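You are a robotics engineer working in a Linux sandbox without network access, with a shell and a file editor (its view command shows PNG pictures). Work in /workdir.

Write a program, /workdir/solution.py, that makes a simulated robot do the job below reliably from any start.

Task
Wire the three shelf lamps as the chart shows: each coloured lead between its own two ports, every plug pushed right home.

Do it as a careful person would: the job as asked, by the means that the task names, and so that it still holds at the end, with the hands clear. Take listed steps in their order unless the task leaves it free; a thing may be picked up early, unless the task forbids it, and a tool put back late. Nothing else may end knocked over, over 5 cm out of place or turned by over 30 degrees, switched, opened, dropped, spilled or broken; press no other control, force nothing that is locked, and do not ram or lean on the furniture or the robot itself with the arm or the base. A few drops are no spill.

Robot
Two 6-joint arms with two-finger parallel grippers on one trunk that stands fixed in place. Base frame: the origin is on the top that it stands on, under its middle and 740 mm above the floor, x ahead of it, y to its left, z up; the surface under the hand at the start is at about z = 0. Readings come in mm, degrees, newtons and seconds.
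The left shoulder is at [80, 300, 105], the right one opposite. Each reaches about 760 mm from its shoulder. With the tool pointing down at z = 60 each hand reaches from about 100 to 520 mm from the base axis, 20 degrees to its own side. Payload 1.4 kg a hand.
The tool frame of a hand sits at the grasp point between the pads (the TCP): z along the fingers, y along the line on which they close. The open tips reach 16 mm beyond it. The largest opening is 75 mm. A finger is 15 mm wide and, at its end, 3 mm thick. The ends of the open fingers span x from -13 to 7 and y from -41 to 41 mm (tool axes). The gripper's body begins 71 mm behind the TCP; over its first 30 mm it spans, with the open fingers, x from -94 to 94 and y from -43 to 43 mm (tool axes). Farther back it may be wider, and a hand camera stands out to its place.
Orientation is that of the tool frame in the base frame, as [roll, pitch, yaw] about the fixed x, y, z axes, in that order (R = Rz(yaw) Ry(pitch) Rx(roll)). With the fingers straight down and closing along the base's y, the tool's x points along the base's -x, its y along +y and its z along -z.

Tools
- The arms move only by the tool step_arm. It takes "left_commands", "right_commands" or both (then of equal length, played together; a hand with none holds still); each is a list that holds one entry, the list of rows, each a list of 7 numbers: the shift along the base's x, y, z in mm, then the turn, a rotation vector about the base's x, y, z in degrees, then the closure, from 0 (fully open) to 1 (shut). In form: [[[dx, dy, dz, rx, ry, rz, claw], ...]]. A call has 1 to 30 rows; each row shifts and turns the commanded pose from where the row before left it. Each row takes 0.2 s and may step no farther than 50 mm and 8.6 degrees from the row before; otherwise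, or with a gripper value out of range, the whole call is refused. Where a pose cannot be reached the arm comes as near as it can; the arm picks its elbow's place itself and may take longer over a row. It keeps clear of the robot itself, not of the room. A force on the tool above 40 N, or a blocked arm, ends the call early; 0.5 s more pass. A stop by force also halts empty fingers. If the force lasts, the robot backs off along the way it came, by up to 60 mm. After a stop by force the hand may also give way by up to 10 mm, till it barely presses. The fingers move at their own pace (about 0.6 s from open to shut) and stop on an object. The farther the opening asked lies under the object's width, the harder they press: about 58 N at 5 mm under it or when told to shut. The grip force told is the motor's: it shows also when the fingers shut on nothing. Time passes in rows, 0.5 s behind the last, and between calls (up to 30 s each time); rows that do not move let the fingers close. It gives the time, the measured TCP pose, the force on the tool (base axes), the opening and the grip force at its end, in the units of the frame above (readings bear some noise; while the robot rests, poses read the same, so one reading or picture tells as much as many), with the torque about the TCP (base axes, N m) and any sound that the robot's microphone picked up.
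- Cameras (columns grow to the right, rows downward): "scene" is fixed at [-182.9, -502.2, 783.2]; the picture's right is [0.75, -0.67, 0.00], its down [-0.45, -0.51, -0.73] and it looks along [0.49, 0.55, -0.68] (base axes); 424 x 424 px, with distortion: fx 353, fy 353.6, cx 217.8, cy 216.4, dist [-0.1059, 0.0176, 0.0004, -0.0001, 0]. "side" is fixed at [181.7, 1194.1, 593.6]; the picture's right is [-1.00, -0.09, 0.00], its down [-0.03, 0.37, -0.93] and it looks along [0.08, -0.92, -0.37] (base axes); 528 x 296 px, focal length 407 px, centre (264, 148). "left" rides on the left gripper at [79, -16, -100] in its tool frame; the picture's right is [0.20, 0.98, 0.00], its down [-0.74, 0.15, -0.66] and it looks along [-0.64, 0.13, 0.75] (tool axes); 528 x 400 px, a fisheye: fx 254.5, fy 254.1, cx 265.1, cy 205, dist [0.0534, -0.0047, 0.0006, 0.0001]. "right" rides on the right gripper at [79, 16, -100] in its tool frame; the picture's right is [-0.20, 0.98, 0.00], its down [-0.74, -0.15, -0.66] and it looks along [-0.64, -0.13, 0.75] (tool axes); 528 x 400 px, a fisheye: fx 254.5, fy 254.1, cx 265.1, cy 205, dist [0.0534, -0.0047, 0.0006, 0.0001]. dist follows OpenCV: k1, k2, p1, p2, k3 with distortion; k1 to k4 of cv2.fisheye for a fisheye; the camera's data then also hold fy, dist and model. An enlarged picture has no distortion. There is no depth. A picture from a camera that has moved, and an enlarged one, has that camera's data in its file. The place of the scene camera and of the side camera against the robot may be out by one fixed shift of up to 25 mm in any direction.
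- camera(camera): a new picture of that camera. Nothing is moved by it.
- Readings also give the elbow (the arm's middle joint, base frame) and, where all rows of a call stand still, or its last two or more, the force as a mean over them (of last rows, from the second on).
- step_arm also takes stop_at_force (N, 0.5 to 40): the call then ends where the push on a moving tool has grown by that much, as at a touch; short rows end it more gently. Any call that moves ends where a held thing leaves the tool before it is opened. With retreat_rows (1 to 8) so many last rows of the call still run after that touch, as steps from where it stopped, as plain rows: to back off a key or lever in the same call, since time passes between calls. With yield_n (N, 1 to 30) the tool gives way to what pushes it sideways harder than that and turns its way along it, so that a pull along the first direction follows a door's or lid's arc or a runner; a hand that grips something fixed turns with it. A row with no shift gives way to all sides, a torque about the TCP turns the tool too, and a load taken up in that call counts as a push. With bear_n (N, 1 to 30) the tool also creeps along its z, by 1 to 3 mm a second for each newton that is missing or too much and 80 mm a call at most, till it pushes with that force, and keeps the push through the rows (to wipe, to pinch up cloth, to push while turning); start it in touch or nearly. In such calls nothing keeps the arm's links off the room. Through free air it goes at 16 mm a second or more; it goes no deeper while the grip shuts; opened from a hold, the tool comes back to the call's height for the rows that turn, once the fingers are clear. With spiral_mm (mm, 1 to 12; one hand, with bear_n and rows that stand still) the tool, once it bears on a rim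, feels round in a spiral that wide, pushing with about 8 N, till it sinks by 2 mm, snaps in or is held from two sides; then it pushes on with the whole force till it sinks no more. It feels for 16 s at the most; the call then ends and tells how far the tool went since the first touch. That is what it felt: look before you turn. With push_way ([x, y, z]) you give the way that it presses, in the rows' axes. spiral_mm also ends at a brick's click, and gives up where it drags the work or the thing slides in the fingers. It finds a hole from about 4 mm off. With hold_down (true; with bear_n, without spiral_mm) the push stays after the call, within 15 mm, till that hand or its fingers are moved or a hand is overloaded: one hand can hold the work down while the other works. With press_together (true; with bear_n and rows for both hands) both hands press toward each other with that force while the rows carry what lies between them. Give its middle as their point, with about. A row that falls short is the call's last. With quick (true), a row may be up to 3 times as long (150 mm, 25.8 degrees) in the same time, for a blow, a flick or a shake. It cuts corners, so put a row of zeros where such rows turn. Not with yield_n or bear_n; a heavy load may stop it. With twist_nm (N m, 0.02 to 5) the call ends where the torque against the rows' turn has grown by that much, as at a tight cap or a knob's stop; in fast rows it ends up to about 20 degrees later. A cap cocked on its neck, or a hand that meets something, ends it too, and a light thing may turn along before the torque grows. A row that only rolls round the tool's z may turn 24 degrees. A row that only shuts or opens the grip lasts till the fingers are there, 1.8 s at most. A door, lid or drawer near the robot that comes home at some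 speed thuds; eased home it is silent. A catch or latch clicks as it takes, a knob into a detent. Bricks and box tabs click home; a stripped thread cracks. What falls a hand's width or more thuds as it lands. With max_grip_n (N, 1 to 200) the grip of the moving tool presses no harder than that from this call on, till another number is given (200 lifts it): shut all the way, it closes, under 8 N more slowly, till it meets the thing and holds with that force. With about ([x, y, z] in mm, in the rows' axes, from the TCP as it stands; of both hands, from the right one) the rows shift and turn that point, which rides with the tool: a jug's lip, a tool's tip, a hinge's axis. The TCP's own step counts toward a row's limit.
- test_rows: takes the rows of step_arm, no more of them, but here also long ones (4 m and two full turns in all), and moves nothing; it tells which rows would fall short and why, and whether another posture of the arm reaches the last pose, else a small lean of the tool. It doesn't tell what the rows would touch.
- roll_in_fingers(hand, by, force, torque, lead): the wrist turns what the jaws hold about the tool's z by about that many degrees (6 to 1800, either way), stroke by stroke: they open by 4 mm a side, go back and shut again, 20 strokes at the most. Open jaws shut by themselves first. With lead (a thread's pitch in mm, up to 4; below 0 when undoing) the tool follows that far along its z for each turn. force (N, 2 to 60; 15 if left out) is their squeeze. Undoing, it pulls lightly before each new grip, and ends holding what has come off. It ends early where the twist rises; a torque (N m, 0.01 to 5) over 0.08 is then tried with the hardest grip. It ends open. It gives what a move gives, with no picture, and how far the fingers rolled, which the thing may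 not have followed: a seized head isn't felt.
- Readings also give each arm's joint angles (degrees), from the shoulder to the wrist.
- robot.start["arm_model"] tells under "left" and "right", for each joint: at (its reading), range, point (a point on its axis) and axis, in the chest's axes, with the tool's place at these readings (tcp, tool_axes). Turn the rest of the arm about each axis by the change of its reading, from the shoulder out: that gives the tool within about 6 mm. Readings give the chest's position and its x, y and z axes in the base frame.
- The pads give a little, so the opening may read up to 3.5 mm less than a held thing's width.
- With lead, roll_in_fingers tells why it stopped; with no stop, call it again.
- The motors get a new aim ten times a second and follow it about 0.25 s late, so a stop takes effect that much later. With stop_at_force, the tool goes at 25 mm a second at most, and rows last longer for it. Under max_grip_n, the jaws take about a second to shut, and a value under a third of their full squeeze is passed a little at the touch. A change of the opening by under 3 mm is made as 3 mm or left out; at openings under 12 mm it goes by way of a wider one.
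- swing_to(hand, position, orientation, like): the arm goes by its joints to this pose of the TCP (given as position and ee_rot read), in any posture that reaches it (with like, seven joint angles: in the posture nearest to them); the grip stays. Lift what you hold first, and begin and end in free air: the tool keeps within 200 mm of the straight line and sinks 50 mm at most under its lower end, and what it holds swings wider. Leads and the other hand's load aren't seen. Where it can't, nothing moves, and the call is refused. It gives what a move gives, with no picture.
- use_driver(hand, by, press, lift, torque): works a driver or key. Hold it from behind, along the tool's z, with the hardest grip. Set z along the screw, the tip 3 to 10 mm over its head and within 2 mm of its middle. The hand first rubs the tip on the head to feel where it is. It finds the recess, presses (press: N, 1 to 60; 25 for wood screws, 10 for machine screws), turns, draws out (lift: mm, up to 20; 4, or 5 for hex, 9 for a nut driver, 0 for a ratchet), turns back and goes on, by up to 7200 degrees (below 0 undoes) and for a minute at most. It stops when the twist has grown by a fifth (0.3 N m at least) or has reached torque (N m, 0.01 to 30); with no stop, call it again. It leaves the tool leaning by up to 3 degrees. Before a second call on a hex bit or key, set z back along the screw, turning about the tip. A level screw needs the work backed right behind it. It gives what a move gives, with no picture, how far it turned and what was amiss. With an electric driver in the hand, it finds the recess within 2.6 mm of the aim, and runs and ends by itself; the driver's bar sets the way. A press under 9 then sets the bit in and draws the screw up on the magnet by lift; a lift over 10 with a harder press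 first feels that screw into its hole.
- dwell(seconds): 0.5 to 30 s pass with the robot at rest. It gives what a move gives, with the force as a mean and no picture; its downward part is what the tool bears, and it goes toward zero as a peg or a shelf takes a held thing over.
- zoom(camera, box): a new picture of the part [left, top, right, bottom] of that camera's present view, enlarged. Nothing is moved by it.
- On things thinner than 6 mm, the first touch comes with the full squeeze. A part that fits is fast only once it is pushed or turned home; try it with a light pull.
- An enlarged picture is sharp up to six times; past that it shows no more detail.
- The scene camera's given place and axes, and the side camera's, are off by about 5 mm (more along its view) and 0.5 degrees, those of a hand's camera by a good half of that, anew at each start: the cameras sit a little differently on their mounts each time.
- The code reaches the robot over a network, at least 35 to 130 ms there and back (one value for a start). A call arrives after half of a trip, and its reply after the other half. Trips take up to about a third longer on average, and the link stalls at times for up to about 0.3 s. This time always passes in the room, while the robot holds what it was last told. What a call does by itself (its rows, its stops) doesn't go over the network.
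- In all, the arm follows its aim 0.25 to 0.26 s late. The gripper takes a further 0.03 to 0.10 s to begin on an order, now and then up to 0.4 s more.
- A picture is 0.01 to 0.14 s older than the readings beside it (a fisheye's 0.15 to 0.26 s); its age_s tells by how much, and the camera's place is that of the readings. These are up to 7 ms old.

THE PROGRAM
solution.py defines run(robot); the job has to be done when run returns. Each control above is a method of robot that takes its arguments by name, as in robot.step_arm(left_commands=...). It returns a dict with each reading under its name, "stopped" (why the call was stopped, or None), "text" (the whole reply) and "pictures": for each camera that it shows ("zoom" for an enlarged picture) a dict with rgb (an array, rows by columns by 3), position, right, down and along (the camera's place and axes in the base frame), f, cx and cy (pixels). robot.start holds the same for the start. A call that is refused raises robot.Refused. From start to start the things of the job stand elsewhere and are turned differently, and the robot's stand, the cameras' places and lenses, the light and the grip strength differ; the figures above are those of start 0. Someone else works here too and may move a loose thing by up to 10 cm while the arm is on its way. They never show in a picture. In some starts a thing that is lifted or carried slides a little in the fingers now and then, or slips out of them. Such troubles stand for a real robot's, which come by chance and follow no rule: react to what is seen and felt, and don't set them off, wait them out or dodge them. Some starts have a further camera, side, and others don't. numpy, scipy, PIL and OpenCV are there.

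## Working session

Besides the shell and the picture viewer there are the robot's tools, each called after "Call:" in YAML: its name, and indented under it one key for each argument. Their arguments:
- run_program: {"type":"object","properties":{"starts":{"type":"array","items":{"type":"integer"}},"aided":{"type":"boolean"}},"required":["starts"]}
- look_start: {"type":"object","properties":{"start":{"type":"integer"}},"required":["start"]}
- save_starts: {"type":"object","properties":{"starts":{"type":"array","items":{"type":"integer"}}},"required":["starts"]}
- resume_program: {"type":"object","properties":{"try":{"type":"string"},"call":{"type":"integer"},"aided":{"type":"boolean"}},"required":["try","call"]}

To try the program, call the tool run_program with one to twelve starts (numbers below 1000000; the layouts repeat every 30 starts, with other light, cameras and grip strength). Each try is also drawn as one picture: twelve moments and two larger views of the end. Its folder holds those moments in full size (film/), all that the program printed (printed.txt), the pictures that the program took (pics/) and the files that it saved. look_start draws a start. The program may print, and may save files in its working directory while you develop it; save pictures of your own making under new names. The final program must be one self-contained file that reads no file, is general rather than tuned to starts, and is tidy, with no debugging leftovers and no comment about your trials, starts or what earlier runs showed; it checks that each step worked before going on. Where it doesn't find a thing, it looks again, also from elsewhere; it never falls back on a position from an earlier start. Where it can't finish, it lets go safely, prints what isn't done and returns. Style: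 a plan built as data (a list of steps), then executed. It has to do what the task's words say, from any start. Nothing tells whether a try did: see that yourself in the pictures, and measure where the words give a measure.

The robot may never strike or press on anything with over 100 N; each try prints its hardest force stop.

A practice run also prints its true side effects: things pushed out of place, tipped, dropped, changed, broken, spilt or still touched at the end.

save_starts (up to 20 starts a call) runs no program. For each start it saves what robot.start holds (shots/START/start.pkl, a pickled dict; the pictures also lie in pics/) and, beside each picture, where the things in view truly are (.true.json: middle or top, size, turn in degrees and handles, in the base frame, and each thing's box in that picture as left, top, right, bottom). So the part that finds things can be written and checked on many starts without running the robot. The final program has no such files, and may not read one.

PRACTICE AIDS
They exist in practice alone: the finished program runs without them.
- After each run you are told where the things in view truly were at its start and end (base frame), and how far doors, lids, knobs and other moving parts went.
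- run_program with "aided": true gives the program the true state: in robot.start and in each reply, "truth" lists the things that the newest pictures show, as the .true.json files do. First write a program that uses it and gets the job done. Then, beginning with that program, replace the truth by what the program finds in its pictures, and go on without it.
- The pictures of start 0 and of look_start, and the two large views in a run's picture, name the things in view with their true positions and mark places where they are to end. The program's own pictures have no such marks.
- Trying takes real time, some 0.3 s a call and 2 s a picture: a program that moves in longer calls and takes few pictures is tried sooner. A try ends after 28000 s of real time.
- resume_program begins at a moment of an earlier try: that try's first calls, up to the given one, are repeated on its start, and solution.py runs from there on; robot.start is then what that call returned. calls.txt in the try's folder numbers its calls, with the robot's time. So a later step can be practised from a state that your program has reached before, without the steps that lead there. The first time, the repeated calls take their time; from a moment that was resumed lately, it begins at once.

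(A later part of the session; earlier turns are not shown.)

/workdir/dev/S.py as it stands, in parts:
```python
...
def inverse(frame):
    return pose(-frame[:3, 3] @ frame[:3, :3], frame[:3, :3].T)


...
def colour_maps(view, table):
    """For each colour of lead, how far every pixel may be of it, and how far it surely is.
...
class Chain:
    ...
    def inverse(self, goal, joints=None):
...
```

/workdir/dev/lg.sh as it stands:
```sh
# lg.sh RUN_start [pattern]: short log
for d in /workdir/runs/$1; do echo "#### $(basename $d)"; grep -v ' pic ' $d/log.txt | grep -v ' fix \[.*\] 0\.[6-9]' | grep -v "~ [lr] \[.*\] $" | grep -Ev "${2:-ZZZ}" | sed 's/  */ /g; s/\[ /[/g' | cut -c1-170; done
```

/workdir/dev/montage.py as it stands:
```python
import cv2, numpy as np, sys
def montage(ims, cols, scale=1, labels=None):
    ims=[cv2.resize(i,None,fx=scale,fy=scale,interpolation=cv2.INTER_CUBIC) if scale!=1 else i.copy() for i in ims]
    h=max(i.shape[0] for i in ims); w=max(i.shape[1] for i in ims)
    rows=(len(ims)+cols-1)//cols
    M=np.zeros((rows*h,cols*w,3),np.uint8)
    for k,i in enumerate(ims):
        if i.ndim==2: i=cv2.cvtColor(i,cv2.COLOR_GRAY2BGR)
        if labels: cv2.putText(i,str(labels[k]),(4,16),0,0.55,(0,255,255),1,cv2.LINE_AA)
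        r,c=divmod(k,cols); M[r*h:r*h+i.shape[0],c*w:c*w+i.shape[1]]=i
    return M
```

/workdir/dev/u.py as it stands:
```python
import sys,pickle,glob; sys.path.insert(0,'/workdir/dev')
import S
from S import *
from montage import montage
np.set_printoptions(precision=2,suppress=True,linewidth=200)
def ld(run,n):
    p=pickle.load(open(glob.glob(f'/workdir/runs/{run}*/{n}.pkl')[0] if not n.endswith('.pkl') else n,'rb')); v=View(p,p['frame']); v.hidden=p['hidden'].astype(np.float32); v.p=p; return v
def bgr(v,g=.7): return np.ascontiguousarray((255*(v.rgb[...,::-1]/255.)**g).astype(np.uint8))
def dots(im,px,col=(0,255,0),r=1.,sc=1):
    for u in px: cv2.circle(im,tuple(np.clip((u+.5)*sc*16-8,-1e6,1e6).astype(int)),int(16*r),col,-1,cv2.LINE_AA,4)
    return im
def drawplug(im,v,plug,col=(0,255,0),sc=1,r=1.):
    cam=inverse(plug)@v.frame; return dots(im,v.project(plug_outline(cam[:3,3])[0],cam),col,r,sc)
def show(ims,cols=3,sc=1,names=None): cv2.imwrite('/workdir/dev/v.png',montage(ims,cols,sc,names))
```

Call:
run_program:
  starts: [0,7,1,11,21,25]
  aided: true

```text
start 0: the program ran to its end; ended at 3327 s after 1800 calls; force stops 0; side effects: sl blue lead is still touched; picture: runs/021_start0/film.png
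truly, at the start (base frame, mm): red lead middle [256.0, 151.0, 3.0]; red barrel plug middle [349.0, 230.0, 7.0], turned -71.0 degrees; red barrel plug middle [378.0, 145.0, 7.0], turned -71.0 degrees; blue lead middle [191.0, 348.0, 3.0]; blue barrel plug middle [313.0, 355.0, 7.0], turned -109.0 degrees; blue barrel plug middle [284.0, 269.0, 7.0], turned -109.0 degrees; yellow lead middle [240.0, -303.0, 3.0]; yellow barrel plug middle [362.0, -291.0, 7.0], turned -106.0 degrees; yellow barrel plug middle [337.0, -378.0, 7.0], turned -106.0 degrees; black lead middle [187.0, 9.0, 4.0]; black barrel plug middle [309.0, -5.0, 7.0], turned -116.0 degrees; black barrel plug middle [267.0, -83.0, 7.0], turned -118.0 degrees; orange lead middle [273.0, -13.0, 3.0]; orange barrel plug middle [389.0, 28.0, 7.0], turned -93.0 degrees; orange barrel plug middle [385.0, -62.0, 7.0], turned -93.0 degrees; wiring chart middle [633.0, -34.0, 178.0], turned -92.0 degrees
truly, at the end (base frame, mm): red lead middle [314.0, 317.0, 17.0]; red barrel plug middle [427.0, 360.0, 34.0], turned -90.0 degrees; red barrel plug middle [427.0, 267.0, 33.0], turned -90.0 degrees; blue lead middle [163.0, 354.0, 3.0]; blue barrel plug middle [258.0, 451.0, 7.0], turned -72.0 degrees; blue barrel plug middle [284.0, 269.0, 7.0], turned -109.0 degrees; yellow lead middle [322.0, -106.0, 16.0]; yellow barrel plug middle [427.0, -15.0, 34.0], turned -90.0 degrees; yellow barrel plug middle [427.0, -200.0, 34.0], turned -90.0 degrees; black lead middle [347.0, 13.0, 22.0]; black barrel plug middle [426.0, 125.0, 33.0], turned 92.0 degrees; black barrel plug middle [427.0, -55.0, 34.0], turned 90.0 degrees; orange lead middle [333.0, -189.0, 14.0]; orange barrel plug middle [340.0, -88.0,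 7.0], turned 128.0 degrees; orange barrel plug middle [426.0, -315.0, 33.0], turned -90.0 degrees; wiring chart middle [633.0, -34.0, 178.0], turned -92.0 degrees
he orange plug has slid too far in the fingers.
Could not put a blue plug into splitter in: the left arm did not get there: out of reach.
Could not put a blue plug into splitter in: the left arm did not get there: out of reach.
Could not put a blue plug into dimmer out: the left arm did not get there: out of reach.
the left arm did not get there: out of reach
Could not put a blue plug into dimmer out: the left arm did not get there: out of reach.
Could not put a blue plug into dimmer out: another cable lies over the blue plug.
Could not put a blue plug into dimmer out: another cable lies over the blue plug.
Could not put a blue plug into dimmer out: another cable lies over the blue plug.
the left arm did not get there: out of reach
Could not put a blue plug into dimmer out: the left arm did not get there: out of reach.
the left arm did not get there: out of reach
Could not put a blue plug into dimmer out: the left arm did not get there: out of reach.
the left arm did not get there: out of reach
Could not put a blue plug into dimmer out: the left arm did not get there: out of reach.
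the left arm did not get there: out of reach
Could not check power out: the left arm did not get there: out of reach.
the left arm did not get there: out of reach
Could not check power out: the left arm did not get there: out of reach.
the left arm did not get there: out of reach
Could not check power out: the left arm did not get there: out of reach.
the left arm did not get there: out of reach
Could not check power out: the left arm did not get there: out of reach.
the left arm did not get there: out of reach
Could not check power out: the left arm did not get there: out of reach.
the left arm did not get there: out of reach
Could not check power out: the left arm did not get there: out of reach.
the left arm did not get there: out of reach
Could not check power out: the left arm did not get there: out of reach.
the left arm did not get there: out of reach
Could not check power out: the left arm did not get there: out of reach.
the left arm did not get there: out of reach
Could not check dimmer in: the left arm did not get there: out of reach.
the left arm did not get there: out of reach
Could not check dimmer in: the left arm did not get there: out of reach.
the left arm did not get there: out of reach
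Could not check dimmer in: the left arm did not get there: out of reach.
the left arm did not get there: out of reach
Not done: power out, dimmer out, splitter in, splitter 3.

start 7: the program ran to its end; ended at 1383 s after 721 calls; force stops 0; side effects: none; picture: runs/021_start7/film.png
truly, at the start (base frame, mm): red lead middle [267.0, 184.0, 3.0]; red barrel plug middle [389.0, 196.0, 7.0], turned -106.0 degrees; red barrel plug middle [365.0, 110.0, 7.0], turned -106.0 degrees; blue lead middle [259.0, 377.0, 3.0]; blue barrel plug middle [379.0, 357.0, 7.0], turned -121.0 degrees; blue barrel plug middle [333.0, 280.0, 7.0], turned -121.0 degrees; yellow lead middle [201.0, -150.0, 3.0]; yellow barrel plug middle [322.0, -129.0, 7.0], turned -102.0 degrees; yellow barrel plug middle [303.0, -217.0, 7.0], turned -102.0 degrees; black lead middle [161.0, -36.0, 3.0]; black barrel plug middle [272.0, 16.0, 7.0], turned -86.0 degrees; black barrel plug middle [278.0, -73.0, 7.0], turned -86.0 degrees; orange lead middle [259.0, -29.0, 5.0]; orange barrel plug middle [371.0, 13.0, 7.0], turned -91.0 degrees; orange barrel plug middle [370.0, -77.0, 7.0], turned -91.0 degrees; wiring chart middle [634.0, 37.0, 178.0], turned -93.0 degrees
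truly, at the end (base frame, mm): red lead middle [314.0, 316.0, 18.0]; red barrel plug middle [427.0, 360.0, 34.0], turned -90.0 degrees; red barrel plug middle [427.0, 267.0, 34.0], turned -90.0 degrees; blue lead middle [251.0, 388.0, 3.0]; blue barrel plug middle [379.0, 357.0, 7.0], turned -121.0 degrees; blue barrel plug middle [312.0, 293.0, 7.0], turned -121.0 degrees; yellow lead middle [320.0, -105.0, 14.0]; yellow barrel plug middle [425.0, -15.0, 34.0], turned -90.0 degrees; yellow barrel plug middle [427.0, -200.0, 34.0], turned -91.0 degrees; black lead middle [257.0, -23.0, 5.0]; black barrel plug middle [337.0, 126.0, 8.0], turned -75.0 degrees; black barrel plug middle [341.0, -189.0, 7.0], turned -145.0 degrees; orange lead middle [294.0, -253.0, 11.0]; orange barrel plug middle [352.0, -114.0, 7.0], turned -35.0 degrees; orange barrel plug middle [427.0, -315.0, 34.0], turned -90.0 degrees; wiring chart middle [634.0, 37.0, 178.0], turned -93.0 degrees
lamp: the right arm has no clear way.
Could not check green lamp: the right arm has no clear way.
Could not check green lamp: the right arm has no clear way.
Could not check green lamp: the right arm has no clear way.
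Could not check green lamp: the right arm has no clear way.
Could not check white lamp: the right arm has no clear way.
Could not check white lamp: the right arm has no clear way.
Could not check white lamp: the right arm has no clear way.
Could not check white lamp: the right arm has no clear way.
Could not check white lamp: the right arm has no clear way.
Could not check white lamp: the right arm has no clear way.
Could not check white lamp: the right arm has no clear way.
Could not check white lamp: the right arm has no clear way.
Could not check splitter 1: the right arm has no clear way.
Could not check splitter 1: the right arm has no clear way.
Could not check splitter 1: the right arm has no clear way.
Could not check splitter 1: the right arm has no clear way.
Could not check splitter 1: the right arm has no clear way.
Could not check splitter 1: the right arm has no clear way.
Could not check splitter 1: the right arm has no clear way.
Could not check splitter 1: the right arm has no clear way.
Could not check dimmer in: the right arm has no clear way.
Could not check dimmer in: the right arm has no clear way.
Could not check dimmer in: the right arm has no clear way.
Could not check dimmer in: the right arm has no clear way.
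Could not check dimmer in: the right arm has no clear way.
Could not check dimmer in: the right arm has no clear way.
Could not check dimmer in: the right arm has no clear way.
Could not check dimmer in: the right arm has no clear way.
Could not check power out: the right arm has no clear way.
Could not check power out: the right arm has no clear way.
Could not check power out: the right arm has no clear way.
Could not check power out: the right arm has no clear way.
Could not check power out: the right arm has no clear way.
Could not check power out: the right arm has no clear way.
Could not check power out: the right arm has no clear way.
Could not check power out: the right arm has no clear way.
Could not take the hands away: the right arm has no clear way.
Could not take the hands away: the right arm has no clear way.
Could not take the hands away: the right arm has no clear way.
Not done: power out, dimmer in, dimmer out, brass lamp, splitter in, splitter 1, splitter 2, splitter 3, white lamp, green lamp.

start 1: the program ran to its end; ended at 1226 s after 664 calls; force stops 0; side effects: none; picture: runs/021_start1/film.png
truly, at the start (base frame, mm): red lead middle [243.0, 54.0, 3.0]; red barrel plug middle [342.0, 126.0, 7.0], turned -75.0 degrees; red barrel plug middle [364.0, 39.0, 7.0], turned -75.0 degrees; blue lead middle [159.0, 139.0, 3.0]; blue barrel plug middle [234.0, 236.0, 7.0], turned -59.0 degrees; blue barrel plug middle [280.0, 159.0, 7.0], turned -59.0 degrees; yellow lead middle [270.0, -404.0, 3.0]; yellow barrel plug middle [382.0, -354.0, 7.0], turned -88.0 degrees; yellow barrel plug middle [386.0, -444.0, 7.0], turned -88.0 degrees; black lead middle [234.0, -129.0, 4.0]; black barrel plug middle [351.0, -92.0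, 6.0], turned -94.0 degrees; black barrel plug middle [345.0, -182.0, 6.0], turned -94.0 degrees; orange lead middle [222.0, -61.0, 3.0]; orange barrel plug middle [344.0, -45.0, 7.0], turned -104.0 degrees; orange barrel plug middle [322.0, -132.0, 7.0], turned -104.0 degrees; wiring chart middle [643.0, -82.0, 178.0], turned -86.0 degrees
truly, at the end (base frame, mm): red lead middle [315.0, 214.0, 16.0]; red barrel plug middle [427.0, 260.0, 34.0], turned -90.0 degrees; red barrel plug middle [427.0, 167.0, 34.0], turned -90.0 degrees; blue lead middle [118.0, 70.0, 3.0]; blue barrel plug middle [146.0, 200.0, 7.0], turned -43.0 degrees; blue barrel plug middle [265.0, 74.0, 7.0], turned -66.0 degrees; yellow lead middle [320.0, -205.0, 17.0]; yellow barrel plug middle [427.0, -115.0, 34.0], turned -90.0 degrees; yellow barrel plug middle [427.0, -300.0, 34.0], turned -91.0 degrees; black lead middle [319.0, -62.0, 16.0]; black barrel plug middle [427.0, 25.0, 34.0], turned -90.0 degrees; black barrel plug middle [427.0, -154.0, 34.0], turned -92.0 degrees; orange lead middle [328.0, -295.0, 23.0]; orange barrel plug middle [427.0, -415.0, 34.0], turned -91.0 degrees; orange barrel plug middle [426.0, -195.0, 33.0], turned 87.0 degrees; wiring chart middle [643.0, -82.0, 178.0], turned -86.0 degrees
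Could not put a black plug into splitter 2: the black plug has slid too far in the fingers.
Could not put a blue plug into splitter in: another cable lies over the blue plug.
Could not put a blue plug into splitter in: another cable lies over the blue plug.
Could not put a blue plug into splitter in: another cable lies over the blue plug.
Could not put a blue plug into splitter in: another cable lies over the blue plug.
Could not put a blue plug into splitter in: another cable lies over the blue plug.
Could not put a blue plug into splitter in: another cable lies over the blue plug.
Could not put a blue plug into splitter in: the left arm has no clear way.
Could not put a blue plug into splitter in: the left arm has no clear way.
Could not put a blue plug into dimmer out: the left arm has no clear way.
Could not put a blue plug into dimmer out: the left arm has no clear way.
Could not put a blue plug into dimmer out: the left arm did not get there: out of reach.
Could not put a blue plug into dimmer out: the left arm has no clear way.
Could not put a blue plug into dimmer out: the left arm has no clear way.
Could not put a blue plug into dimmer out: the left arm has no clear way.
Could not put a blue plug into dimmer out: the left arm has no clear way.
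Could not put a blue plug into dimmer out: the left arm has no clear way.
Not done: dimmer out, splitter in.

start 11: the program ran to its end; ended at 1624 s after 945 calls; force stops 0; side effects: none; picture: runs/021_start11/film.png
truly, at the start (base frame, mm): red lead middle [213.0, 120.0, 3.0]; red barrel plug middle [333.0, 97.0, 6.0], turned -125.0 degrees; red barrel plug middle [285.0, 20.0, 7.0], turned -119.0 degrees; blue lead middle [155.0, 119.0, 5.0]; blue barrel plug middle [253.0, 189.0, 7.0], turned -74.0 degrees; blue barrel plug middle [276.0, 113.0, 7.0], turned -75.0 degrees; yellow lead middle [254.0, -357.0, 3.0]; yellow barrel plug middle [373.0, -386.0, 7.0], turned -125.0 degrees; yellow barrel plug middle [321.0, -459.0, 7.0], turned -125.0 degrees; black lead middle [178.0, -97.0, 3.0]; black barrel plug middle [294.0, -58.0, 7.0], turned -93.0 degrees; black barrel plug middle [290.0, -148.0, 7.0], turned -93.0 degrees; orange lead middle [271.0, -12.0, 5.0]; orange barrel plug middle [389.0, 16.0, 7.0], turned -100.0 degrees; orange barrel plug middle [374.0, -72.0, 7.0], turned -100.0 degrees; wiring chart middle [652.0, -34.0, 178.0], turned -91.0 degrees
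truly, at the end (base frame, mm): red lead middle [314.0, 208.0, 20.0]; red barrel plug middle [426.0, 260.0, 34.0], turned -90.0 degrees; red barrel plug middle [427.0, 167.0, 34.0], turned -90.0 degrees; blue lead middle [108.0, 152.0, 3.0]; blue barrel plug middle [239.0, 220.0, 7.0], turned -57.0 degrees; blue barrel plug middle [196.0, 94.0, 7.0], turned -89.0 degrees; yellow lead middle [322.0, -215.0, 18.0]; yellow barrel plug middle [426.0, -115.0, 35.0], turned -90.0 degrees; yellow barrel plug middle [427.0, -300.0, 34.0], turned -90.0 degrees; black lead middle [319.0, -63.0, 17.0]; black barrel plug middle [427.0, 25.0, 34.0], turned -91.0 degrees; black barrel plug middle [427.0, -155.0, 34.0], turned -90.0 degrees; orange lead middle [334.0, -284.0, 17.0]; orange barrel plug middle [427.0, -195.0, 34.0], turned -90.0 degrees; orange barrel plug middle [427.0, -415.0, 34.0], turned -91.0 degrees
Could not put a blue plug into splitter in: another cable lies over the blue plug.
Could not put a blue plug into splitter in: another cable lies over the blue plug.
Could not put a blue plug into splitter in: another cable lies over the blue plug.
Could not put a blue plug into splitter in: the fingers did not get down to the lead.
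Could not put a blue plug into splitter in: another cable lies over the blue plug.
Could not put a blue plug into splitter in: another cable lies over the blue plug.
Could not put a blue plug into splitter in: another cable lies over the blue plug.
Could not put a blue plug into splitter in: another cable lies over the blue plug.
Could not put a blue plug into dimmer out: another cable lies over the blue plug.
Could not put a blue plug into dimmer out: another cable lies over the blue plug.
Could not put a blue plug into dimmer out: another cable lies over the blue plug.
Could not put a blue plug into dimmer out: another cable lies over the blue plug.
Could not put a blue plug into dimmer out: another cable lies over the blue plug.
Could not put a blue plug into dimmer out: another cable lies over the blue plug.
Could not put a blue plug into dimmer out: another cable lies over the blue plug.
Could not put a blue plug into dimmer out: another cable lies over the blue plug.
Not done: dimmer out, splitter in.

start 21: the program ran to its end; ended at 4242 s after 2354 calls; force stops 1, the hardest at 40 N; side effects: none; picture: runs/021_start21/film.png
truly, at the start (base frame, mm): red lead middle [245.0, 189.0, 4.0]; red barrel plug middle [329.0, 270.0, 6.0], turned -67.0 degrees; red barrel plug middle [371.0, 193.0, 7.0], turned -72.0 degrees; blue lead middle [223.0, 255.0, 3.0]; blue barrel plug middle [326.0, 321.0, 7.0], turned -79.0 degrees; blue barrel plug middle [343.0, 233.0, 7.0], turned -80.0 degrees; yellow lead middle [202.0, -225.0, 3.0]; yellow barrel plug middle [314.0, -174.0, 7.0], turned -87.0 degrees; yellow barrel plug middle [318.0, -264.0, 7.0], turned -87.0 degrees; black lead middle [206.0, -54.0, 3.0]; black barrel plug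 middle [327.0, -32.0, 7.0], turned -101.0 degrees; black barrel plug middle [309.0, -121.0, 7.0], turned -101.0 degrees; orange lead middle [234.0, 179.0, 6.0]; orange barrel plug middle [366.0, 119.0, 6.0], turned -122.0 degrees; orange barrel plug middle [250.0, 73.0, 7.0], turned -139.0 degrees; wiring chart middle [638.0, 73.0, 178.0], turned -91.0 degrees
truly, at the end (base frame, mm): red lead middle [316.0, 347.0, 16.0]; red barrel plug middle [427.0, 410.0, 34.0], turned -89.0 degrees; red barrel plug middle [427.0, 317.0, 34.0], turned -90.0 degrees; blue lead middle [201.0, 331.0, 3.0]; blue barrel plug middle [307.0, 276.0, 7.0], turned -132.0 degrees; blue barrel plug middle [272.0, 252.0, 7.0], turned -112.0 degrees; yellow lead middle [320.0, -60.0, 15.0]; yellow barrel plug middle [427.0, 35.0, 34.0], turned -90.0 degrees; yellow barrel plug middle [427.0, -150.0, 34.0], turned -90.0 degrees; black lead middle [325.0, 64.0, 27.0]; black barrel plug middle [427.0, 175.0, 34.0], turned -90.0 degrees; black barrel plug middle [427.0, -5.0, 34.0], turned -90.0 degrees; orange lead middle [326.0, 10.0, 26.0]; orange barrel plug middle [207.0, 3.0, 7.0], turned -143.0 degrees; orange barrel plug middle [426.0, -44.0, 34.0], turned -88.0 degrees; wiring chart middle [638.0, 73.0, 178.0], turned -91.0 degrees
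Could not put a orange plug into green lamp: the orange plug could not be taken.
Could not put a blue plug into splitter in: another cable lies over the blue plug.
Could not put a blue plug into splitter in: another cable lies over the blue plug.
Could not put a orange plug into green lamp: the right arm can't go that way.
Could not put a orange plug into green lamp: the orange plug could not be taken.
Could not put a blue plug into splitter in: another cable lies over the blue plug.
Could not put a orange plug into splitter 3: the orange plug could not be taken.
Could not put a blue plug into splitter in: the right arm has no clear way.
Could not put a blue plug into splitter in: the right arm has no clear way.
Could not put a orange plug into green lamp: the orange plug could not be taken.
Could not put a blue plug into splitter in: another cable lies over the blue plug.
Could not put a orange plug into green lamp: the left arm has no clear way.
Could not put a blue plug into splitter in: another cable lies over the blue plug.
Could not put a orange plug into green lamp: the orange plug could not be taken.
Could not put a blue plug into splitter in: another cable lies over the blue plug.
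Could not put a orange plug into green lamp: the orange plug could not be taken.
Could not put a blue plug into dimmer out: another cable lies over the blue plug.
Could not put a orange plug into green lamp: the fingers did not get down to the lead.
Could not put a orange plug into splitter 3: the left arm did not get there: stopped in row 2 (left hand): the force on the tool passed its limit at 40 N (the readings are from after the stop); the commanded pose is now the measured one.
Could not put a blue plug into dimmer out: another cable lies over the blue plug.
Could not put a blue plug into dimmer out: another cable lies over the blue plug.
Could not put a blue plug into dimmer out: the blue plug could not be taken.
Could not put a blue plug into dimmer out: the blue lead has no free stretch.
Could not put a blue plug into dimmer out: another cable lies over the blue plug.
Could not put a blue plug into dimmer out: another cable lies over the blue plug.
Could not put a blue plug into dimmer out: another cable lies over the blue plug.
Not done: dimmer out, splitter in, green lamp.

start 25: the program ran to its end; ended at 3305 s after 1792 calls; force stops 0; side effects: none; picture: runs/021_start25/film.png
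truly, at the start (base frame, mm): red lead middle [218.0, 63.0, 3.0]; red barrel plug middle [335.0, 100.0, 7.0], turned -94.0 degrees; red barrel plug middle [329.0, 10.0, 7.0], turned -94.0 degrees; blue lead middle [199.0, 268.0, 3.0]; blue barrel plug middle [321.0, 258.0, 7.0], turned -116.0 degrees; blue barrel plug middle [281.0, 177.0, 7.0], turned -116.0 degrees; yellow lead middle [217.0, -311.0, 3.0]; yellow barrel plug middle [314.0, -237.0, 7.0], turned -74.0 degrees; yellow barrel plug middle [338.0, -323.0, 7.0], turned -74.0 degrees; black lead middle [266.0, -165.0, 3.0]; black barrel plug middle [380.0, -120.0, 7.0], turned -90.0 degrees; black barrel plug middle [380.0, -210.0, 7.0], turned -90.0 degrees; orange lead middle [241.0, 19.0, 4.0]; orange barrel plug middle [358.0, 55.0, 7.0], turned -94.0 degrees; orange barrel plug middle [352.0, -35.0, 7.0], turned -94.0 degrees; wiring chart middle [640.0, 8.0, 178.0], turned -92.0 degrees
truly, at the end (base frame, mm): red lead middle [315.0, 299.0, 17.0]; red barrel plug middle [427.0, 360.0, 34.0], turned -89.0 degrees; red barrel plug middle [427.0, 267.0, 34.0], turned -90.0 degrees; blue lead middle [183.0, 262.0, 3.0]; blue barrel plug middle [289.0, 206.0, 7.0], turned -140.0 degrees; blue barrel plug middle [176.0, 118.0, 7.0], turned -163.0 degrees; yellow lead middle [322.0, -99.0, 13.0]; yellow barrel plug middle [426.0, -15.0, 34.0], turned -90.0 degrees; yellow barrel plug middle [426.0, -199.0, 34.0], turned -91.0 degrees; black lead middle [324.0, 24.0, 14.0]; black barrel plug middle [427.0, 125.0, 34.0], turned -89.0 degrees; black barrel plug middle [426.0, -56.0, 34.0], turned -87.0 degrees; orange lead middle [355.0, -167.0, 35.0]; orange barrel plug middle [427.0, -315.0,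 34.0], turned -91.0 degrees; orange barrel plug middle [427.0, -95.0, 33.0], turned -104.0 degrees
has slid too far in the fingers.
Could not put a orange plug into green lamp: the orange plug could not be taken.
Could not put a black plug into splitter 2: the black plug did not go into splitter 2.
Could not put a blue plug into splitter in: another cable lies over the blue plug.
Could not put a black plug into splitter 2: the black plug did not go into splitter 2.
Could not put a blue plug into splitter in: another cable lies over the blue plug.
Could not put a black plug into splitter 2: the left arm has no clear way.
Could not put a blue plug into splitter in: another cable lies over the blue plug.
Could not put a black plug into splitter 2: the black plug did not go into splitter 2.
Could not put a blue plug into splitter in: another cable lies over the blue plug.
Could not put a black plug into splitter 2: the black plug has slid too far in the fingers.
Could not put a blue plug into splitter in: another cable lies over the blue plug.
Could not put a black plug into splitter 2: the black plug did not go into splitter 2.
Could not put a blue plug into splitter in: another cable lies over the blue plug.
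Could not put a black plug into splitter 2: the black plug has slid too far in the fingers.
Could not put a blue plug into splitter in: the left arm has no clear way.
Could not put a blue plug into splitter in: another cable lies over the blue plug.
Could not put a blue plug into dimmer out: another cable lies over the blue plug.
Could not put a blue plug into dimmer out: the left arm did not get there: out of reach.
Could not put a blue plug into dimmer out: another cable lies over the blue plug.
Could not put a blue plug into dimmer out: another cable lies over the blue plug.
Could not put a blue plug into dimmer out: another cable lies over the blue plug.
Could not put a blue plug into dimmer out: another cable lies over the blue plug.
Could not put a blue plug into dimmer out: another cable lies over the blue plug.
Could not put a blue plug into dimmer out: another cable lies over the blue plug.
Could not check brass lamp: the left arm has no clear way.
Could not check brass lamp: the left arm has no clear way.
Could not check brass lamp: the left arm has no clear way.
Could not check brass lamp: the left arm has no clear way.
Could not check brass lamp: the left arm has no clear way.
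Could not check brass lamp: the left arm has no clear way.
Could not check brass lamp: the left arm has no clear way.
Not done: dimmer out, brass lamp, splitter in.
```

```bash
cd /workdir; sh dev/lg.sh '021_start11' 'seen| line | fix ' | head -150
```

```text
#### 021_start11
 0 c0 == find the board with the left hand
 0 c1 left board [-111.7 354. 217.3] 0.9
 6 c3 left mount [-0.3 0.1 5.3 0.2 0.1 -0. ] 0.9375
 6 c3 == look over the left side
 19 c11 left errors [2.2 -3.8 0. 0. 0.1 0.3 1.9 0.4 -1.5 1.2 0.8 0.3 0.8 0.1 -1.7 -0. -0.3 0.1]
 19 c11 == find the board with the right hand
 19 c12 right board [-110.7 -200.9 227.2] 0.66
 27 c15 right mount [-0.4 3.1 2.6 -0.1 -0.2 0.2] 0.825
 27 c15 == look over the right side
 40 c23 right errors [-2.8 0.9 0.1 0.1 -0.1 0.6 0.7 1.1 0.8 1.1 0.6 -0.1 -0.4 -0.4 -2. 0. -0.3 0.1]
 40 c23 == read the chart
 44 c25 chart [('red red blu bla blu yel bla ora yel ora', 77)]
 44 c25 plan green lamp splitter 3 power out dimmer in brass lamp splitter 2 splitter in dimmer out splitter 1 white lamp
 44 c25 == put a orange plug into green lamp
 48 c28 top [-52.4 0.6] -11 0.99 0 0
 48 c28 pinch Pinch(along=16, gap=28.0, tips=2.5) 0.0
 48 c28 grasp ('right', (35, False, True))
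 52 c31 hover [-1.8 -0.1 0. -0. 0. 1.7] 0.64
 62 c35 down [0.4 0.7 -0.1]
 63 c37 shut 11.2 plug [-0.4 -0.7 0. 0. 0.1 -0.3] 0.84
 65 c39 hold [2.2 -0.3 -0.8 -0. -1.5 -0.1] 1.0
 73 c44 hold [0.9 -0.1 -0.7 0. 1.4 0.1] 1.0
 82 c47 touch [-2.4 0.8 0.4]
 84 c48 ~ r [-21.8 -339.2 47.7] F [1.1, 0.2, -3.0] ['heard: snap', 'stopped in row 6 (right hand): the arm was blocked; the commanded pose is now the measured one']
 84 c48 pressed [3.1 -339.5 34.8] True
 87 c50 == put a orange plug into splitter 3
 148 c84 drag [-91.4 -99.5] 59 [-69.3 -40. 0. ]
 169 c92 down [1.5 0.4 1.4]
 171 c93 shut 11.5
 229 c126 drag [-152.6 -138. ] 63 [-52. 30. 0.]
 248 c133 down [0.7 1.1 1.7]
 249 c134 shut 11.8
 274 c150 top [-183.4 -86.3] 78 0.98 230 0
 274 c150 pinch Pinch(along=16, gap=28.0, tips=2.5) 0.0
 274 c150 grasp ('right', (35, False, True))
 281 c153 hover [0.4 1.2 0. -0. -0. -0.3] 0.95
 287 c156 down [-0.5 0.1 -0.1]
 288 c158 shut 11.5 plug [-0.2 1.1 0.8 -0. -0.5 -0.2] 0.91
 288 c158 draw out 2.0
 291 c161 hold [0.3 -0.5 -0.5 0. -0.1 -0.5] 0.95
 299 c166 hold [0.1 0.3 -0.5 0. 0.8 0.9] 0.95
 309 c169 touch [-1.3 -1.8 0.4]
 311 c170 ~ r [-19. -121.1 46. ] F [1.8, 0.9, -3.5] ['heard: snap', 'stopped in row 6 (right hand): the arm was blocked; the commanded pose is now the measured one']
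 311 c170 pressed [3.7 -121.7 34.3] True
 314 c172 == put a red plug into power out
 319 c176 top [-96.2 164.4] -37 0.97 0 0
 319 c176 pinch Pinch(along=16, gap=28.0, tips=2.5) 0.0
 319 c176 grasp ('left', (35, False, True))
 330 c181 hover [1.2 0.4 0. -0. 0. 0.2] 0.94
 336 c184 down [-0.9 0.7 0.3]
 338 c186 shut 11.2 plug [-1. -0.4 -0.2 -0. 1.2 0.1] 0.98
 339 c188 hold [-1.5 1.1 2.1 -0. -3. 3.2] 0.81
 350 c194 hold [0.9 -1. -1.5 -0. 2.3 -2.2] 0.89
 364 c199 touch [-5.6 2.1 1.2]
 366 c200 ~ l [-22.4 337.1 47.8] F [2.1, -0.4, -4.9] ['heard: snap', 'stopped in row 6 (left hand): the arm was blocked; the commanded pose is now the measured one']
 366 c200 pressed [-0.3 337.1 36.2] True
 369 c202 == put a red plug into dimmer in
 372 c205 top [-165.9 37.4] -72 1.0 58 0
 372 c205 pinch Pinch(along=16, gap=28.0, tips=2.5) 0.0
 372 c205 grasp ('left', (35, False, True))
 384 c210 hover [2.8 -0.4 0. 0. -0. 0.6] 0.95
 394 c214 down [-0. -0.9 0.9]
 395 c216 shut 11.5 plug [-4.9 -1.4 2.8 -0. 0.5 0.6] 0.89
 397 c218 hold [-0.3 -0.3 -0.3 -0. 0.6 -0. ] 0.95
 405 c223 hold [1.1 -0. 0. 0. -0.1 -0. ] 0.95
 412 c225 touch [-5.3 0.8 1. ]
 413 c226 ~ l [-14. 243.6 46.8] F [-30.4, 3.5, 0.6] ['heard: snap']
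 416 c227 pressed [-1.7 242. 34. ] True
 418 c229 == put a black plug into brass lamp
 424 c233 top [-132. 12.7] -5 0.9 0 0
 424 c233 pinch Pinch(along=16, gap=28.0, tips=2.5) 0.0
 424 c233 grasp ('right', (35, False, True))
 429 c236 hover [0. -0.1 -0. 0. -0. 0.7] 0.87
 441 c241 down [1.5 -2.2 -0.5]
 443 c243 shut 11.5 plug [0.9 0.1 -0.2 -0. 0.4 0.7] 0.86
 444 c245 hold [0.3 -0.1 0.1 -0. -0.8 0.9] 1.0
 455 c251 hold [1.3 -0.3 -0.6 0. -1.1 -0.1] 1.0
 464 c254 touch [-0.9 -2. -0.4]
 466 c255 ~ r [-12.3 96.6 47.1] F [-28.4, -6.9, -4.2] ['heard: snap']
 468 c256 pressed [2.4 101.2 32.8] True
 470 c258 == put a black plug into splitter 2
 474 c261 top [-136.3 -86.6] -50 0.89 0 0
 474 c261 pinch Pinch(along=16, gap=28.0, tips=2.5) 0.0
 474 c261 grasp ('right', (35, False, True))
 479 c264 hover [-0.3 -2.9 0. -0. -0. -0.5] 0.84
 486 c267 down [2.2 -1.3 -0.7]
 487 c269 shut 11.5 plug [1.2 -0.8 -0.1 0. -0.7 0.8] 0.95
 489 c271 hold [0.8 -0.2 0. -0. -0.4 0.2] 1.0
 497 c276 hold [-0.8 0. 0.1 0. 0.6 0.1] 0.95
 506 c279 touch [-3.2 -1.9 0.1]
 508 c280 ~ r [-18. -80.7 45.2] F [0.3, 1.4, -1.8] ['heard: snap', 'stopped in row 6 (right hand): the arm was blocked; the commanded pose is now the measured one']
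 508 c280 pressed [3.1 -81.3 33.7] True
 511 c282 == put a blue plug into splitter in
 519 c288 top [-119.4 252.8] 36 0.97 225 466
 519 c288 pinch Pinch(along=7, gap=20, tips=2.5) 16.5
 519 c288 grasp ('left', (20, False, False))
 523 c291 hover [-0.3 1. -0. -0. 0. 0. ] 1.0
 532 c295 down [2.1 2. -0. ]
 534 c297 shut 11.5 plug [-2.5 0.5 0.9 -0. 4.1 1.3] 0.98
 535 c299 hold [2.6 0.4 -1.2 -0. -1.6 0.3] 0.97
 535 c299 cable on top
 537 c300 draw out 25
 540 c303 hold [-0.1 -0.1 0. 0. -0. -0.1] 1.0
 540 c303 cable on top
 541 c304 !! another cable lies over the blue plug
 546 c308 plan splitter 1 white lamp splitter in dimmer out
 546 c308 == put a yellow plug into splitter 1
 551 c312 top [-56.3 -318.3] -34 0.99 93 352
 551 c312 pinch Pinch(along=16, gap=28.0, tips=2.5) 0.0
 551 c312 grasp ('right', (35, False, True))
 555 c315 hover [-4.6 -0.3 -0. -0. -0. -0. ] 0.97
 562 c318 down [1.6 -0.4 0. ]
 563 c320 shut 11.2 plug [3. 0.4 -2.7 0. -0.3 -0.4] 0.93
 565 c322 hold [1.4 -0.1 -0.2 -0. -0.5 1. ] 0.91
 577 c329 hold [0. -0.5 -0.1 -0. 0.2 -1.1] 0.96
 586 c332 touch [-0.7 -2.1 0.6]
 588 c333 ~ r [-15.8 -42.6 51.6] F [-27.6, -4.7, -3.7] ['heard: snap']
 590 c334 pressed [3.1 -40.1 34. ] True
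 593 c336 == put a yellow plug into white lamp
 597 c339 top [-104.1 -379. ] -79 0.98 0 141
 597 c339 pinch Pinch(along=16, gap=28.0, tips=2.5) 0.0
 597 c339 grasp ('right', (35, False, True))
 602 c342 hover [3.9 -1.7 -0. -0. -0. -0.2] 0.98
 615 c347 down [1.9 -0.5 0.5]
 617 c349 shut 11.5 plug [2.5 -1.2 0.5 -0. -0.1 -0.1] 0.98
 618 c351 hold [0.1 -0.4 -0.1 -0. -1.1 0.4] 1.0
 630 c357 hold [0.1 -0.1 -0. -0. -0.1 -0.4] 1.0
 640 c360 touch [-1.9 -1.3 -0.6]
 642 c361 ~ r [-20.3 -226.5 45. ] F [1.3, 0.0, -4.5] ['heard: snap', 'stopped in row 6 (right hand): the arm was blocked; the commanded pose is now the measured one']
 642 c361 pressed [3.8 -227.2 32.6] True
 645 c363 == put a blue plug into splitter in
 652 c369 top [-140.8 239.7] 39 0.99 220 348
 652 c369 pinch Pinch(along=22, gap=20, tips=5.3) 28.3
 652 c369 grasp None
 654 c371 drag [-171.8 213.4] -144 [-60. 0. 0.]
 680 c380 down [2.9 2.6 2.6]
 682 c381 shut 5.0
 698 c391 top [-188.4 241. ] 41 0.99 191 418
 698 c391 pinch Pinch(along=16, gap=28.0, tips=2.5) 0.0
 698 c391 grasp ('left', (35, False, True))
 703 c394 hover [1.3 0.1 0. 0. 0. -0.3] 0.97
 716 c399 down [1.6 1.1 0.1]
 717 c401 shut 11.2 plug [-0.7 0.6 0.9 -0. 0.8 0.7] 0.87
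 717 c401 draw out 16.0
 720 c404 hold [1. 0.2 -0. -0. -0.1 -0.3] 0.95
 720 c404 cable on top
 722 c405 draw out 41.0
 725 c408 hold [-0.9 -0.1 0.2 0. 0.4 0.2] 0.95
 725 c408 cable on top
```

```bash
cd /workdir; cat dev/ms.py; grep -n -B3 'cable on top' runs/021_start11/log.txt | grep pic | head -8; grep -n -B2 ' top \[' runs/021_start11/log.txt | grep 'pic.*t$' | head -14
```

```text
import sys,pickle,glob,cv2,numpy as np
sys.path.insert(0,'/workdir/dev')
from montage import montage
# usage: ms.py cols scale run_start/name ...
cols=int(sys.argv[1]); sc=float(sys.argv[2]); ims=[];names=[]
for a in sys.argv[3:]:
    d,n=a.split('/')
    for nn in n.split(','):
      for f in sorted(glob.glob(f'/workdir/runs/{d}/{nn}*.pkl')):
        p=pickle.load(open(f,'rb')); im=(255*(p['rgb'][...,::-1]/255.)**.7).astype(np.uint8)
        ims.append(im); names.append(f.split('start')[1][:-4])
cv2.imwrite('/workdir/dev/v.png',montage(ims,cols,sc,names))
320-  535 c299     pic 099h
324-  540 c303     pic 100h
421-  720 c404     pic 129h
425-  725 c408     pic 130h
466-  802 c449     pic 142h
470-  807 c453     pic 143h
525-  931 c512     pic 158h
529-  936 c516     pic 159h
39-   48 c28     pic 011t
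174-  274 c150     pic 054t
201-  319 c176     pic 062t
229-  372 c205     pic 070t
254-  424 c233     pic 078t
280-  474 c261     pic 086t
309-  519 c288     pic 095t
333-  551 c312     pic 102t
359-  597 c339     pic 110t
388-  652 c369     pic 119t
409-  698 c391     pic 125t
437-  735 c416     pic 133t
455-  779 c436     pic 138t
482-  821 c462     pic 146t
```

```bash
cd /workdir/dev; cat > t15.py <<'E'
from u import *
ims=[]
for n in ['099h','129h','095t','125t','102t','110t']:
    v=ld('021_start11',n); m=colour_maps(v,v.p['table']); im=bgr(v); drawplug(im,v,v.p['plug'])
    ims.append(im)
    o=np.zeros_like(im)
    for c,col in dict(red=(0,0,255),orange=(0,128,255),yellow=(0,255,255),blue=(255,0,0),black=(255,255,255)).items():
        o[m[c][...,1]>.5]=col if c!='black' else 0
    o[m['black'][...,1]>.5]=o[m['black'][...,1]>.5]//2+127
    o[v.hidden>0]=(0,80,0)
    ims.append(o)
show(ims,4,.6)
E
python3 t15.py
```

```text
(no output)
```

View /workdir/dev/v.png

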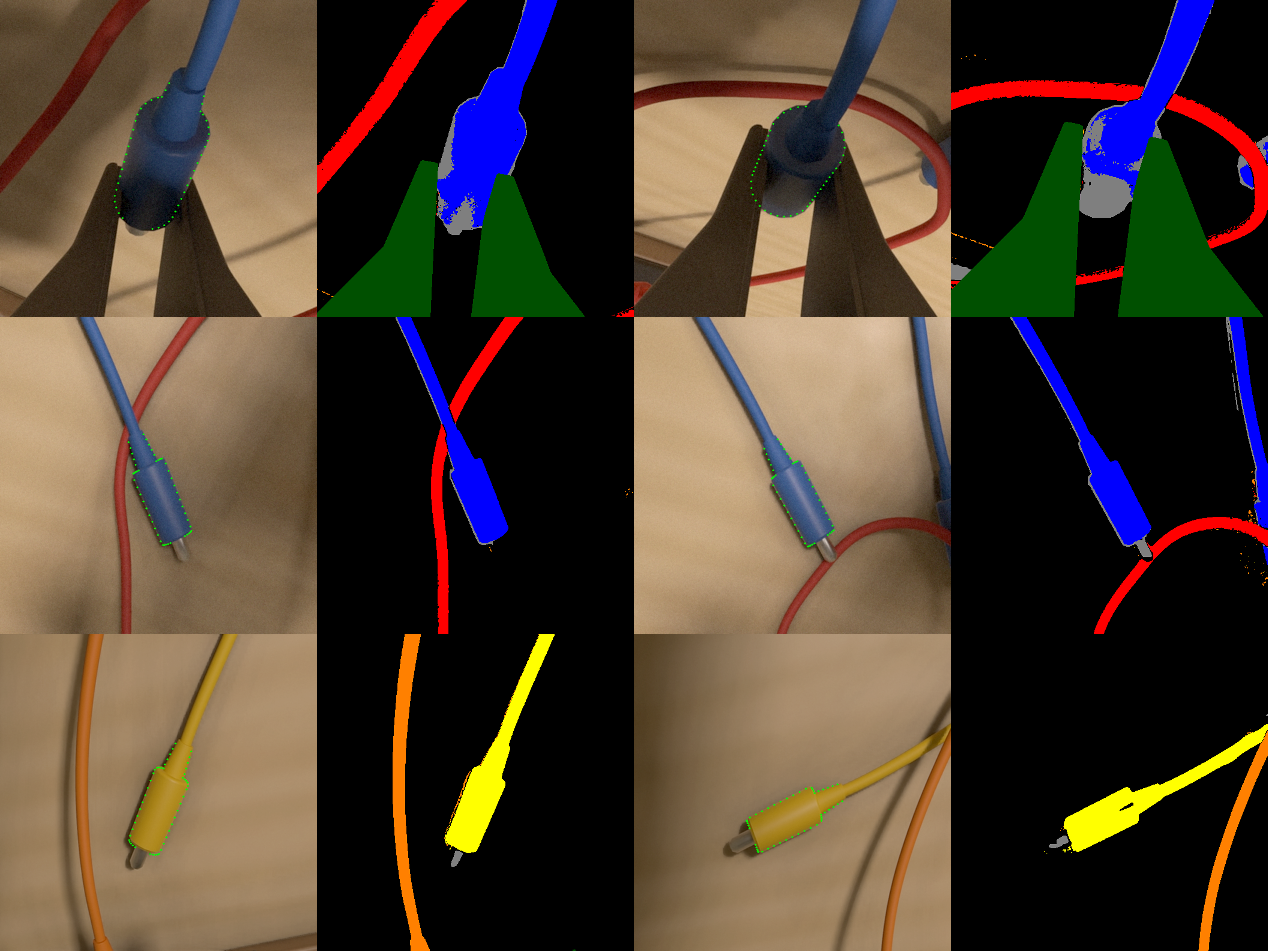

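```bash
cd /workdir; sed -n 58,176p runs/021_start11/log.txt | grep -v ' fix \[' | cut -c1-230 | head -90
```

```text
   82 c47   touch [-2.4  0.8  0.4]
   84 c48     ~ r [ -21.8 -339.2   47.7] F [1.1, 0.2, -3.0] ['heard: snap', 'stopped in row 6 (right hand): the arm was blocked; the commanded pose is now the measured one']
   84 c48   pressed [   3.1 -339.5   34.8] True
   87 c50 == put a orange plug into splitter 3
   91 c52     pic 018w
   91 c52   seen ora[-74.  -69.9]57/0.99
   94 c54     pic 019w
   94 c54   seen yel[ -55.7 -316.9]-32/0.80
   97 c56     pic 020w
   97 c56   seen red[-156.5   29.7]-51/0.99 bla[-137.1  -76.2]-2/0.92 yel[-107.  -396.9]-36/0.86 bla[-132.4   10.4]-8/0.78
  101 c58     pic 021w
  101 c58   seen ora[-73.9 -69.5]58/0.99 red[-95.6 164.6]-37/0.98 bla[-136.9  -72.4]-0/0.86 bla[-132.    14.2]1/0.79
  106 c60     pic 022w
  106 c60   seen yel[ -57.5 -318.2]-36/0.97 ora[-74.3 -68.6]60/0.96 yel[-110.1 -393. ]-34/0.82
  110 c62     pic 023w
  110 c62   seen red[-156.3   28.8]-52/0.99 blu[-149.   193.3]32/0.99 blu[-175.3  270. ]26/0.97 bla[-137.8  -74.7]-3/0.91
  115 c64     pic 024w
  115 c64   seen ora[-73.6 -69.2]58/0.99 bla[-137.5  -78.5]-10/0.79
  119 c67     pic 025w
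  119 c67   seen red[-96.8 163.9]-37/0.99 blu[-152.2  189.4]31/0.98
  125 c70     pic 026w
  125 c70   seen yel[-107.1 -391.6]-35/0.96 yel[ -56.3 -317.8]-36/0.85
  130 c73     pic 027w
  130 c73   seen blu[-150.8  189.9]30/0.98 blu[-177.1  267.8]27/0.97
  136 c76     pic 028w
  136 c76   seen
  141 c79     pic 029w
  141 c79   seen
  143 c81     pic 030w
  143 c81   seen blu[-176.6  267.2]28/0.97
  148 c84     pic 031w
  148 c84   seen yel[-108.1 -392.1]-36/0.98 yel[ -55.5 -317. ]-31/0.83 ora[-163.6 -320. ]-70/0.67 ora[-184.5 -276.5]120/0.64
  148 c84   drag [-91.4 -99.5] 59 [-69.3 -40.    0. ]
  156 c87     pic 032w
  169 c92   down [1.5 0.4 1.4]
  171 c93   shut 11.5
  180 c98     pic 033w
  180 c98   seen yel[ -57.3 -317.9]-35/0.96 yel[-108.3 -393.8]-37/0.96 ora[-138.5 -108.2]63/0.93
  183 c100     pic 034w
  183 c100   seen yel[-106.7 -393.2]-30/0.96 yel[ -56.7 -320.1]-36/0.93 bla[-134.   -75.2]-0/0.74 bla[-131.9   14.1]3/0.64
  187 c102     pic 035w
  187 c102   seen red[-156.2   29.3]-51/0.98 yel[-102.7 -400.9]-30/0.95 bla[-132.4    8.9]-11/0.76
  191 c104     pic 036w
  191 c104   seen yel[ -57.1 -318.3]-36/0.98 yel[-109.6 -391.5]-36/0.77
  194 c106     pic 037w
  194 c106   seen ora[-136.8 -111.8]62/1.00 bla[-137.5  -79.9]-4/0.80
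  199 c108     pic 038w
  199 c108   seen red[-95.8 164.6]-37/0.98 bla[-132.1   12.7]-3/0.86 bla[-137.   -72.6]-2/0.85
  202 c110     pic 039w
  202 c110   seen blu[-147.6  191.3]33/0.99 ora[-131.4 -118.4]61/0.99 red[-152.3   26.3]-52/0.98 blu[-174.8  266.2]26/0.98 bla[-131.8  -80.4]-3/0.92
  208 c112     pic 040w
  208 c112   seen yel[-107.  -391.6]-35/0.96 yel[ -55.7 -317.9]-35/0.94
  211 c114     pic 041w
  211 c114   seen
  216 c117     pic 042w
  216 c117   seen red[-96.7 163.8]-38/0.99 blu[-152.3  189.7]31/0.98
  219 c119     pic 043w
  219 c119   seen blu[-151.2  190. ]30/0.97 blu[-177.2  267.5]27/0.97 red[-96.2 164.3]-37/0.73
  222 c121     pic 044w
  222 c121   seen
  225 c123     pic 045w
  225 c123   seen blu[-176.1  267.2]27/0.97
  229 c126     pic 046w
  229 c126   seen yel[ -55.6 -320.8]-37/0.96 red[-156.8   30.8]-52/0.96 yel[-106.7 -392.2]-30/0.92 bla[-137.1  -74.2]-1/0.85 bla[-137.3   13.4]-0/0.69 ora[-109.9 -373.5]-22/0.63
  229 c126   drag [-152.6 -138. ] 63 [-52.  30.   0.]
  235 c128     pic 047w
  248 c133   down [0.7 1.1 1.7]
  249 c134   shut 11.8
  258 c139     pic 048w
  258 c139   seen yel[-107.  -390.7]-35/0.97 yel[ -55.4 -318.6]-37/0.94
  261 c141     pic 049w
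  261 c141   seen yel[-107.  -391.5]-35/0.96 yel[ -57. -319.]-38/0.89
  264 c143     pic 050w
  264 c143   seen yel[ -57.3 -318.1]-36/0.98 yel[-108.7 -390.9]-30/0.76
  268 c145     pic 051w
  268 c145   seen
  270 c147     pic 052w
  270 c147   seen bla[-135.2  -76.5]-10/0.79 ora[-180.6  -75.3]78/0.65
  274 c149     pic 053w
  274 c149   seen red[-156.9   30.8]-52/0.97 yel[-106.7 -391.8]-30/0.94 yel[ -57.2 -316.9]-32/0.90 bla[-137.4  -74.6]-2/0.89 ora[-183.8  -89.6]78/0.77 bla[-136.7   13.6]-1/0.69
  274 c150     pic 054t
  274 c150   top [-183.4  -86.3] 78 0.98 230 0
  274 c150   pinch Pinch(along=16, gap=28.0, tips=2.5) 0.0
```

```bash
cd /workdir/dev; python3 ms.py 3 .8 021_start11/018w,019w,021w,033w,034w,053w; python3 - <<'E'
from u import *
for n in '018w,019w,021w,033w,034w,053w'.split(','):
    v=ld('021_start11',n); t=v.frame@inverse(v.p['mount']); print(n,v.p['side'],v.frame[:3,3],t[:3,3],t[:3,2])
E
```

```text
018w right [-147.23   90.18  191.06] [-56.28  76.73 104.71] [ 0.17  0.01 -0.99]
019w right [-101.03  -82.88  194.65] [ -25.86 -100.52   94.91] [ 0.   -0.01 -1.  ]
021w right [-156.69   90.43  206.1 ] [-79.39  78.97 107.09] [ 0.02  0.03 -1.  ]
033w right [-171.96 -305.36  215.85] [-121.19 -319.49  101.25] [-0.22  0.   -0.97]
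034w right [-149.91 -116.66  213.89] [ -98.25 -132.06   99.85] [-0.22 -0.02 -0.98]
053w right [-189.36  -87.28  210.75] [-137.32 -102.06   96.81] [-0.21 -0.01 -0.98]
```

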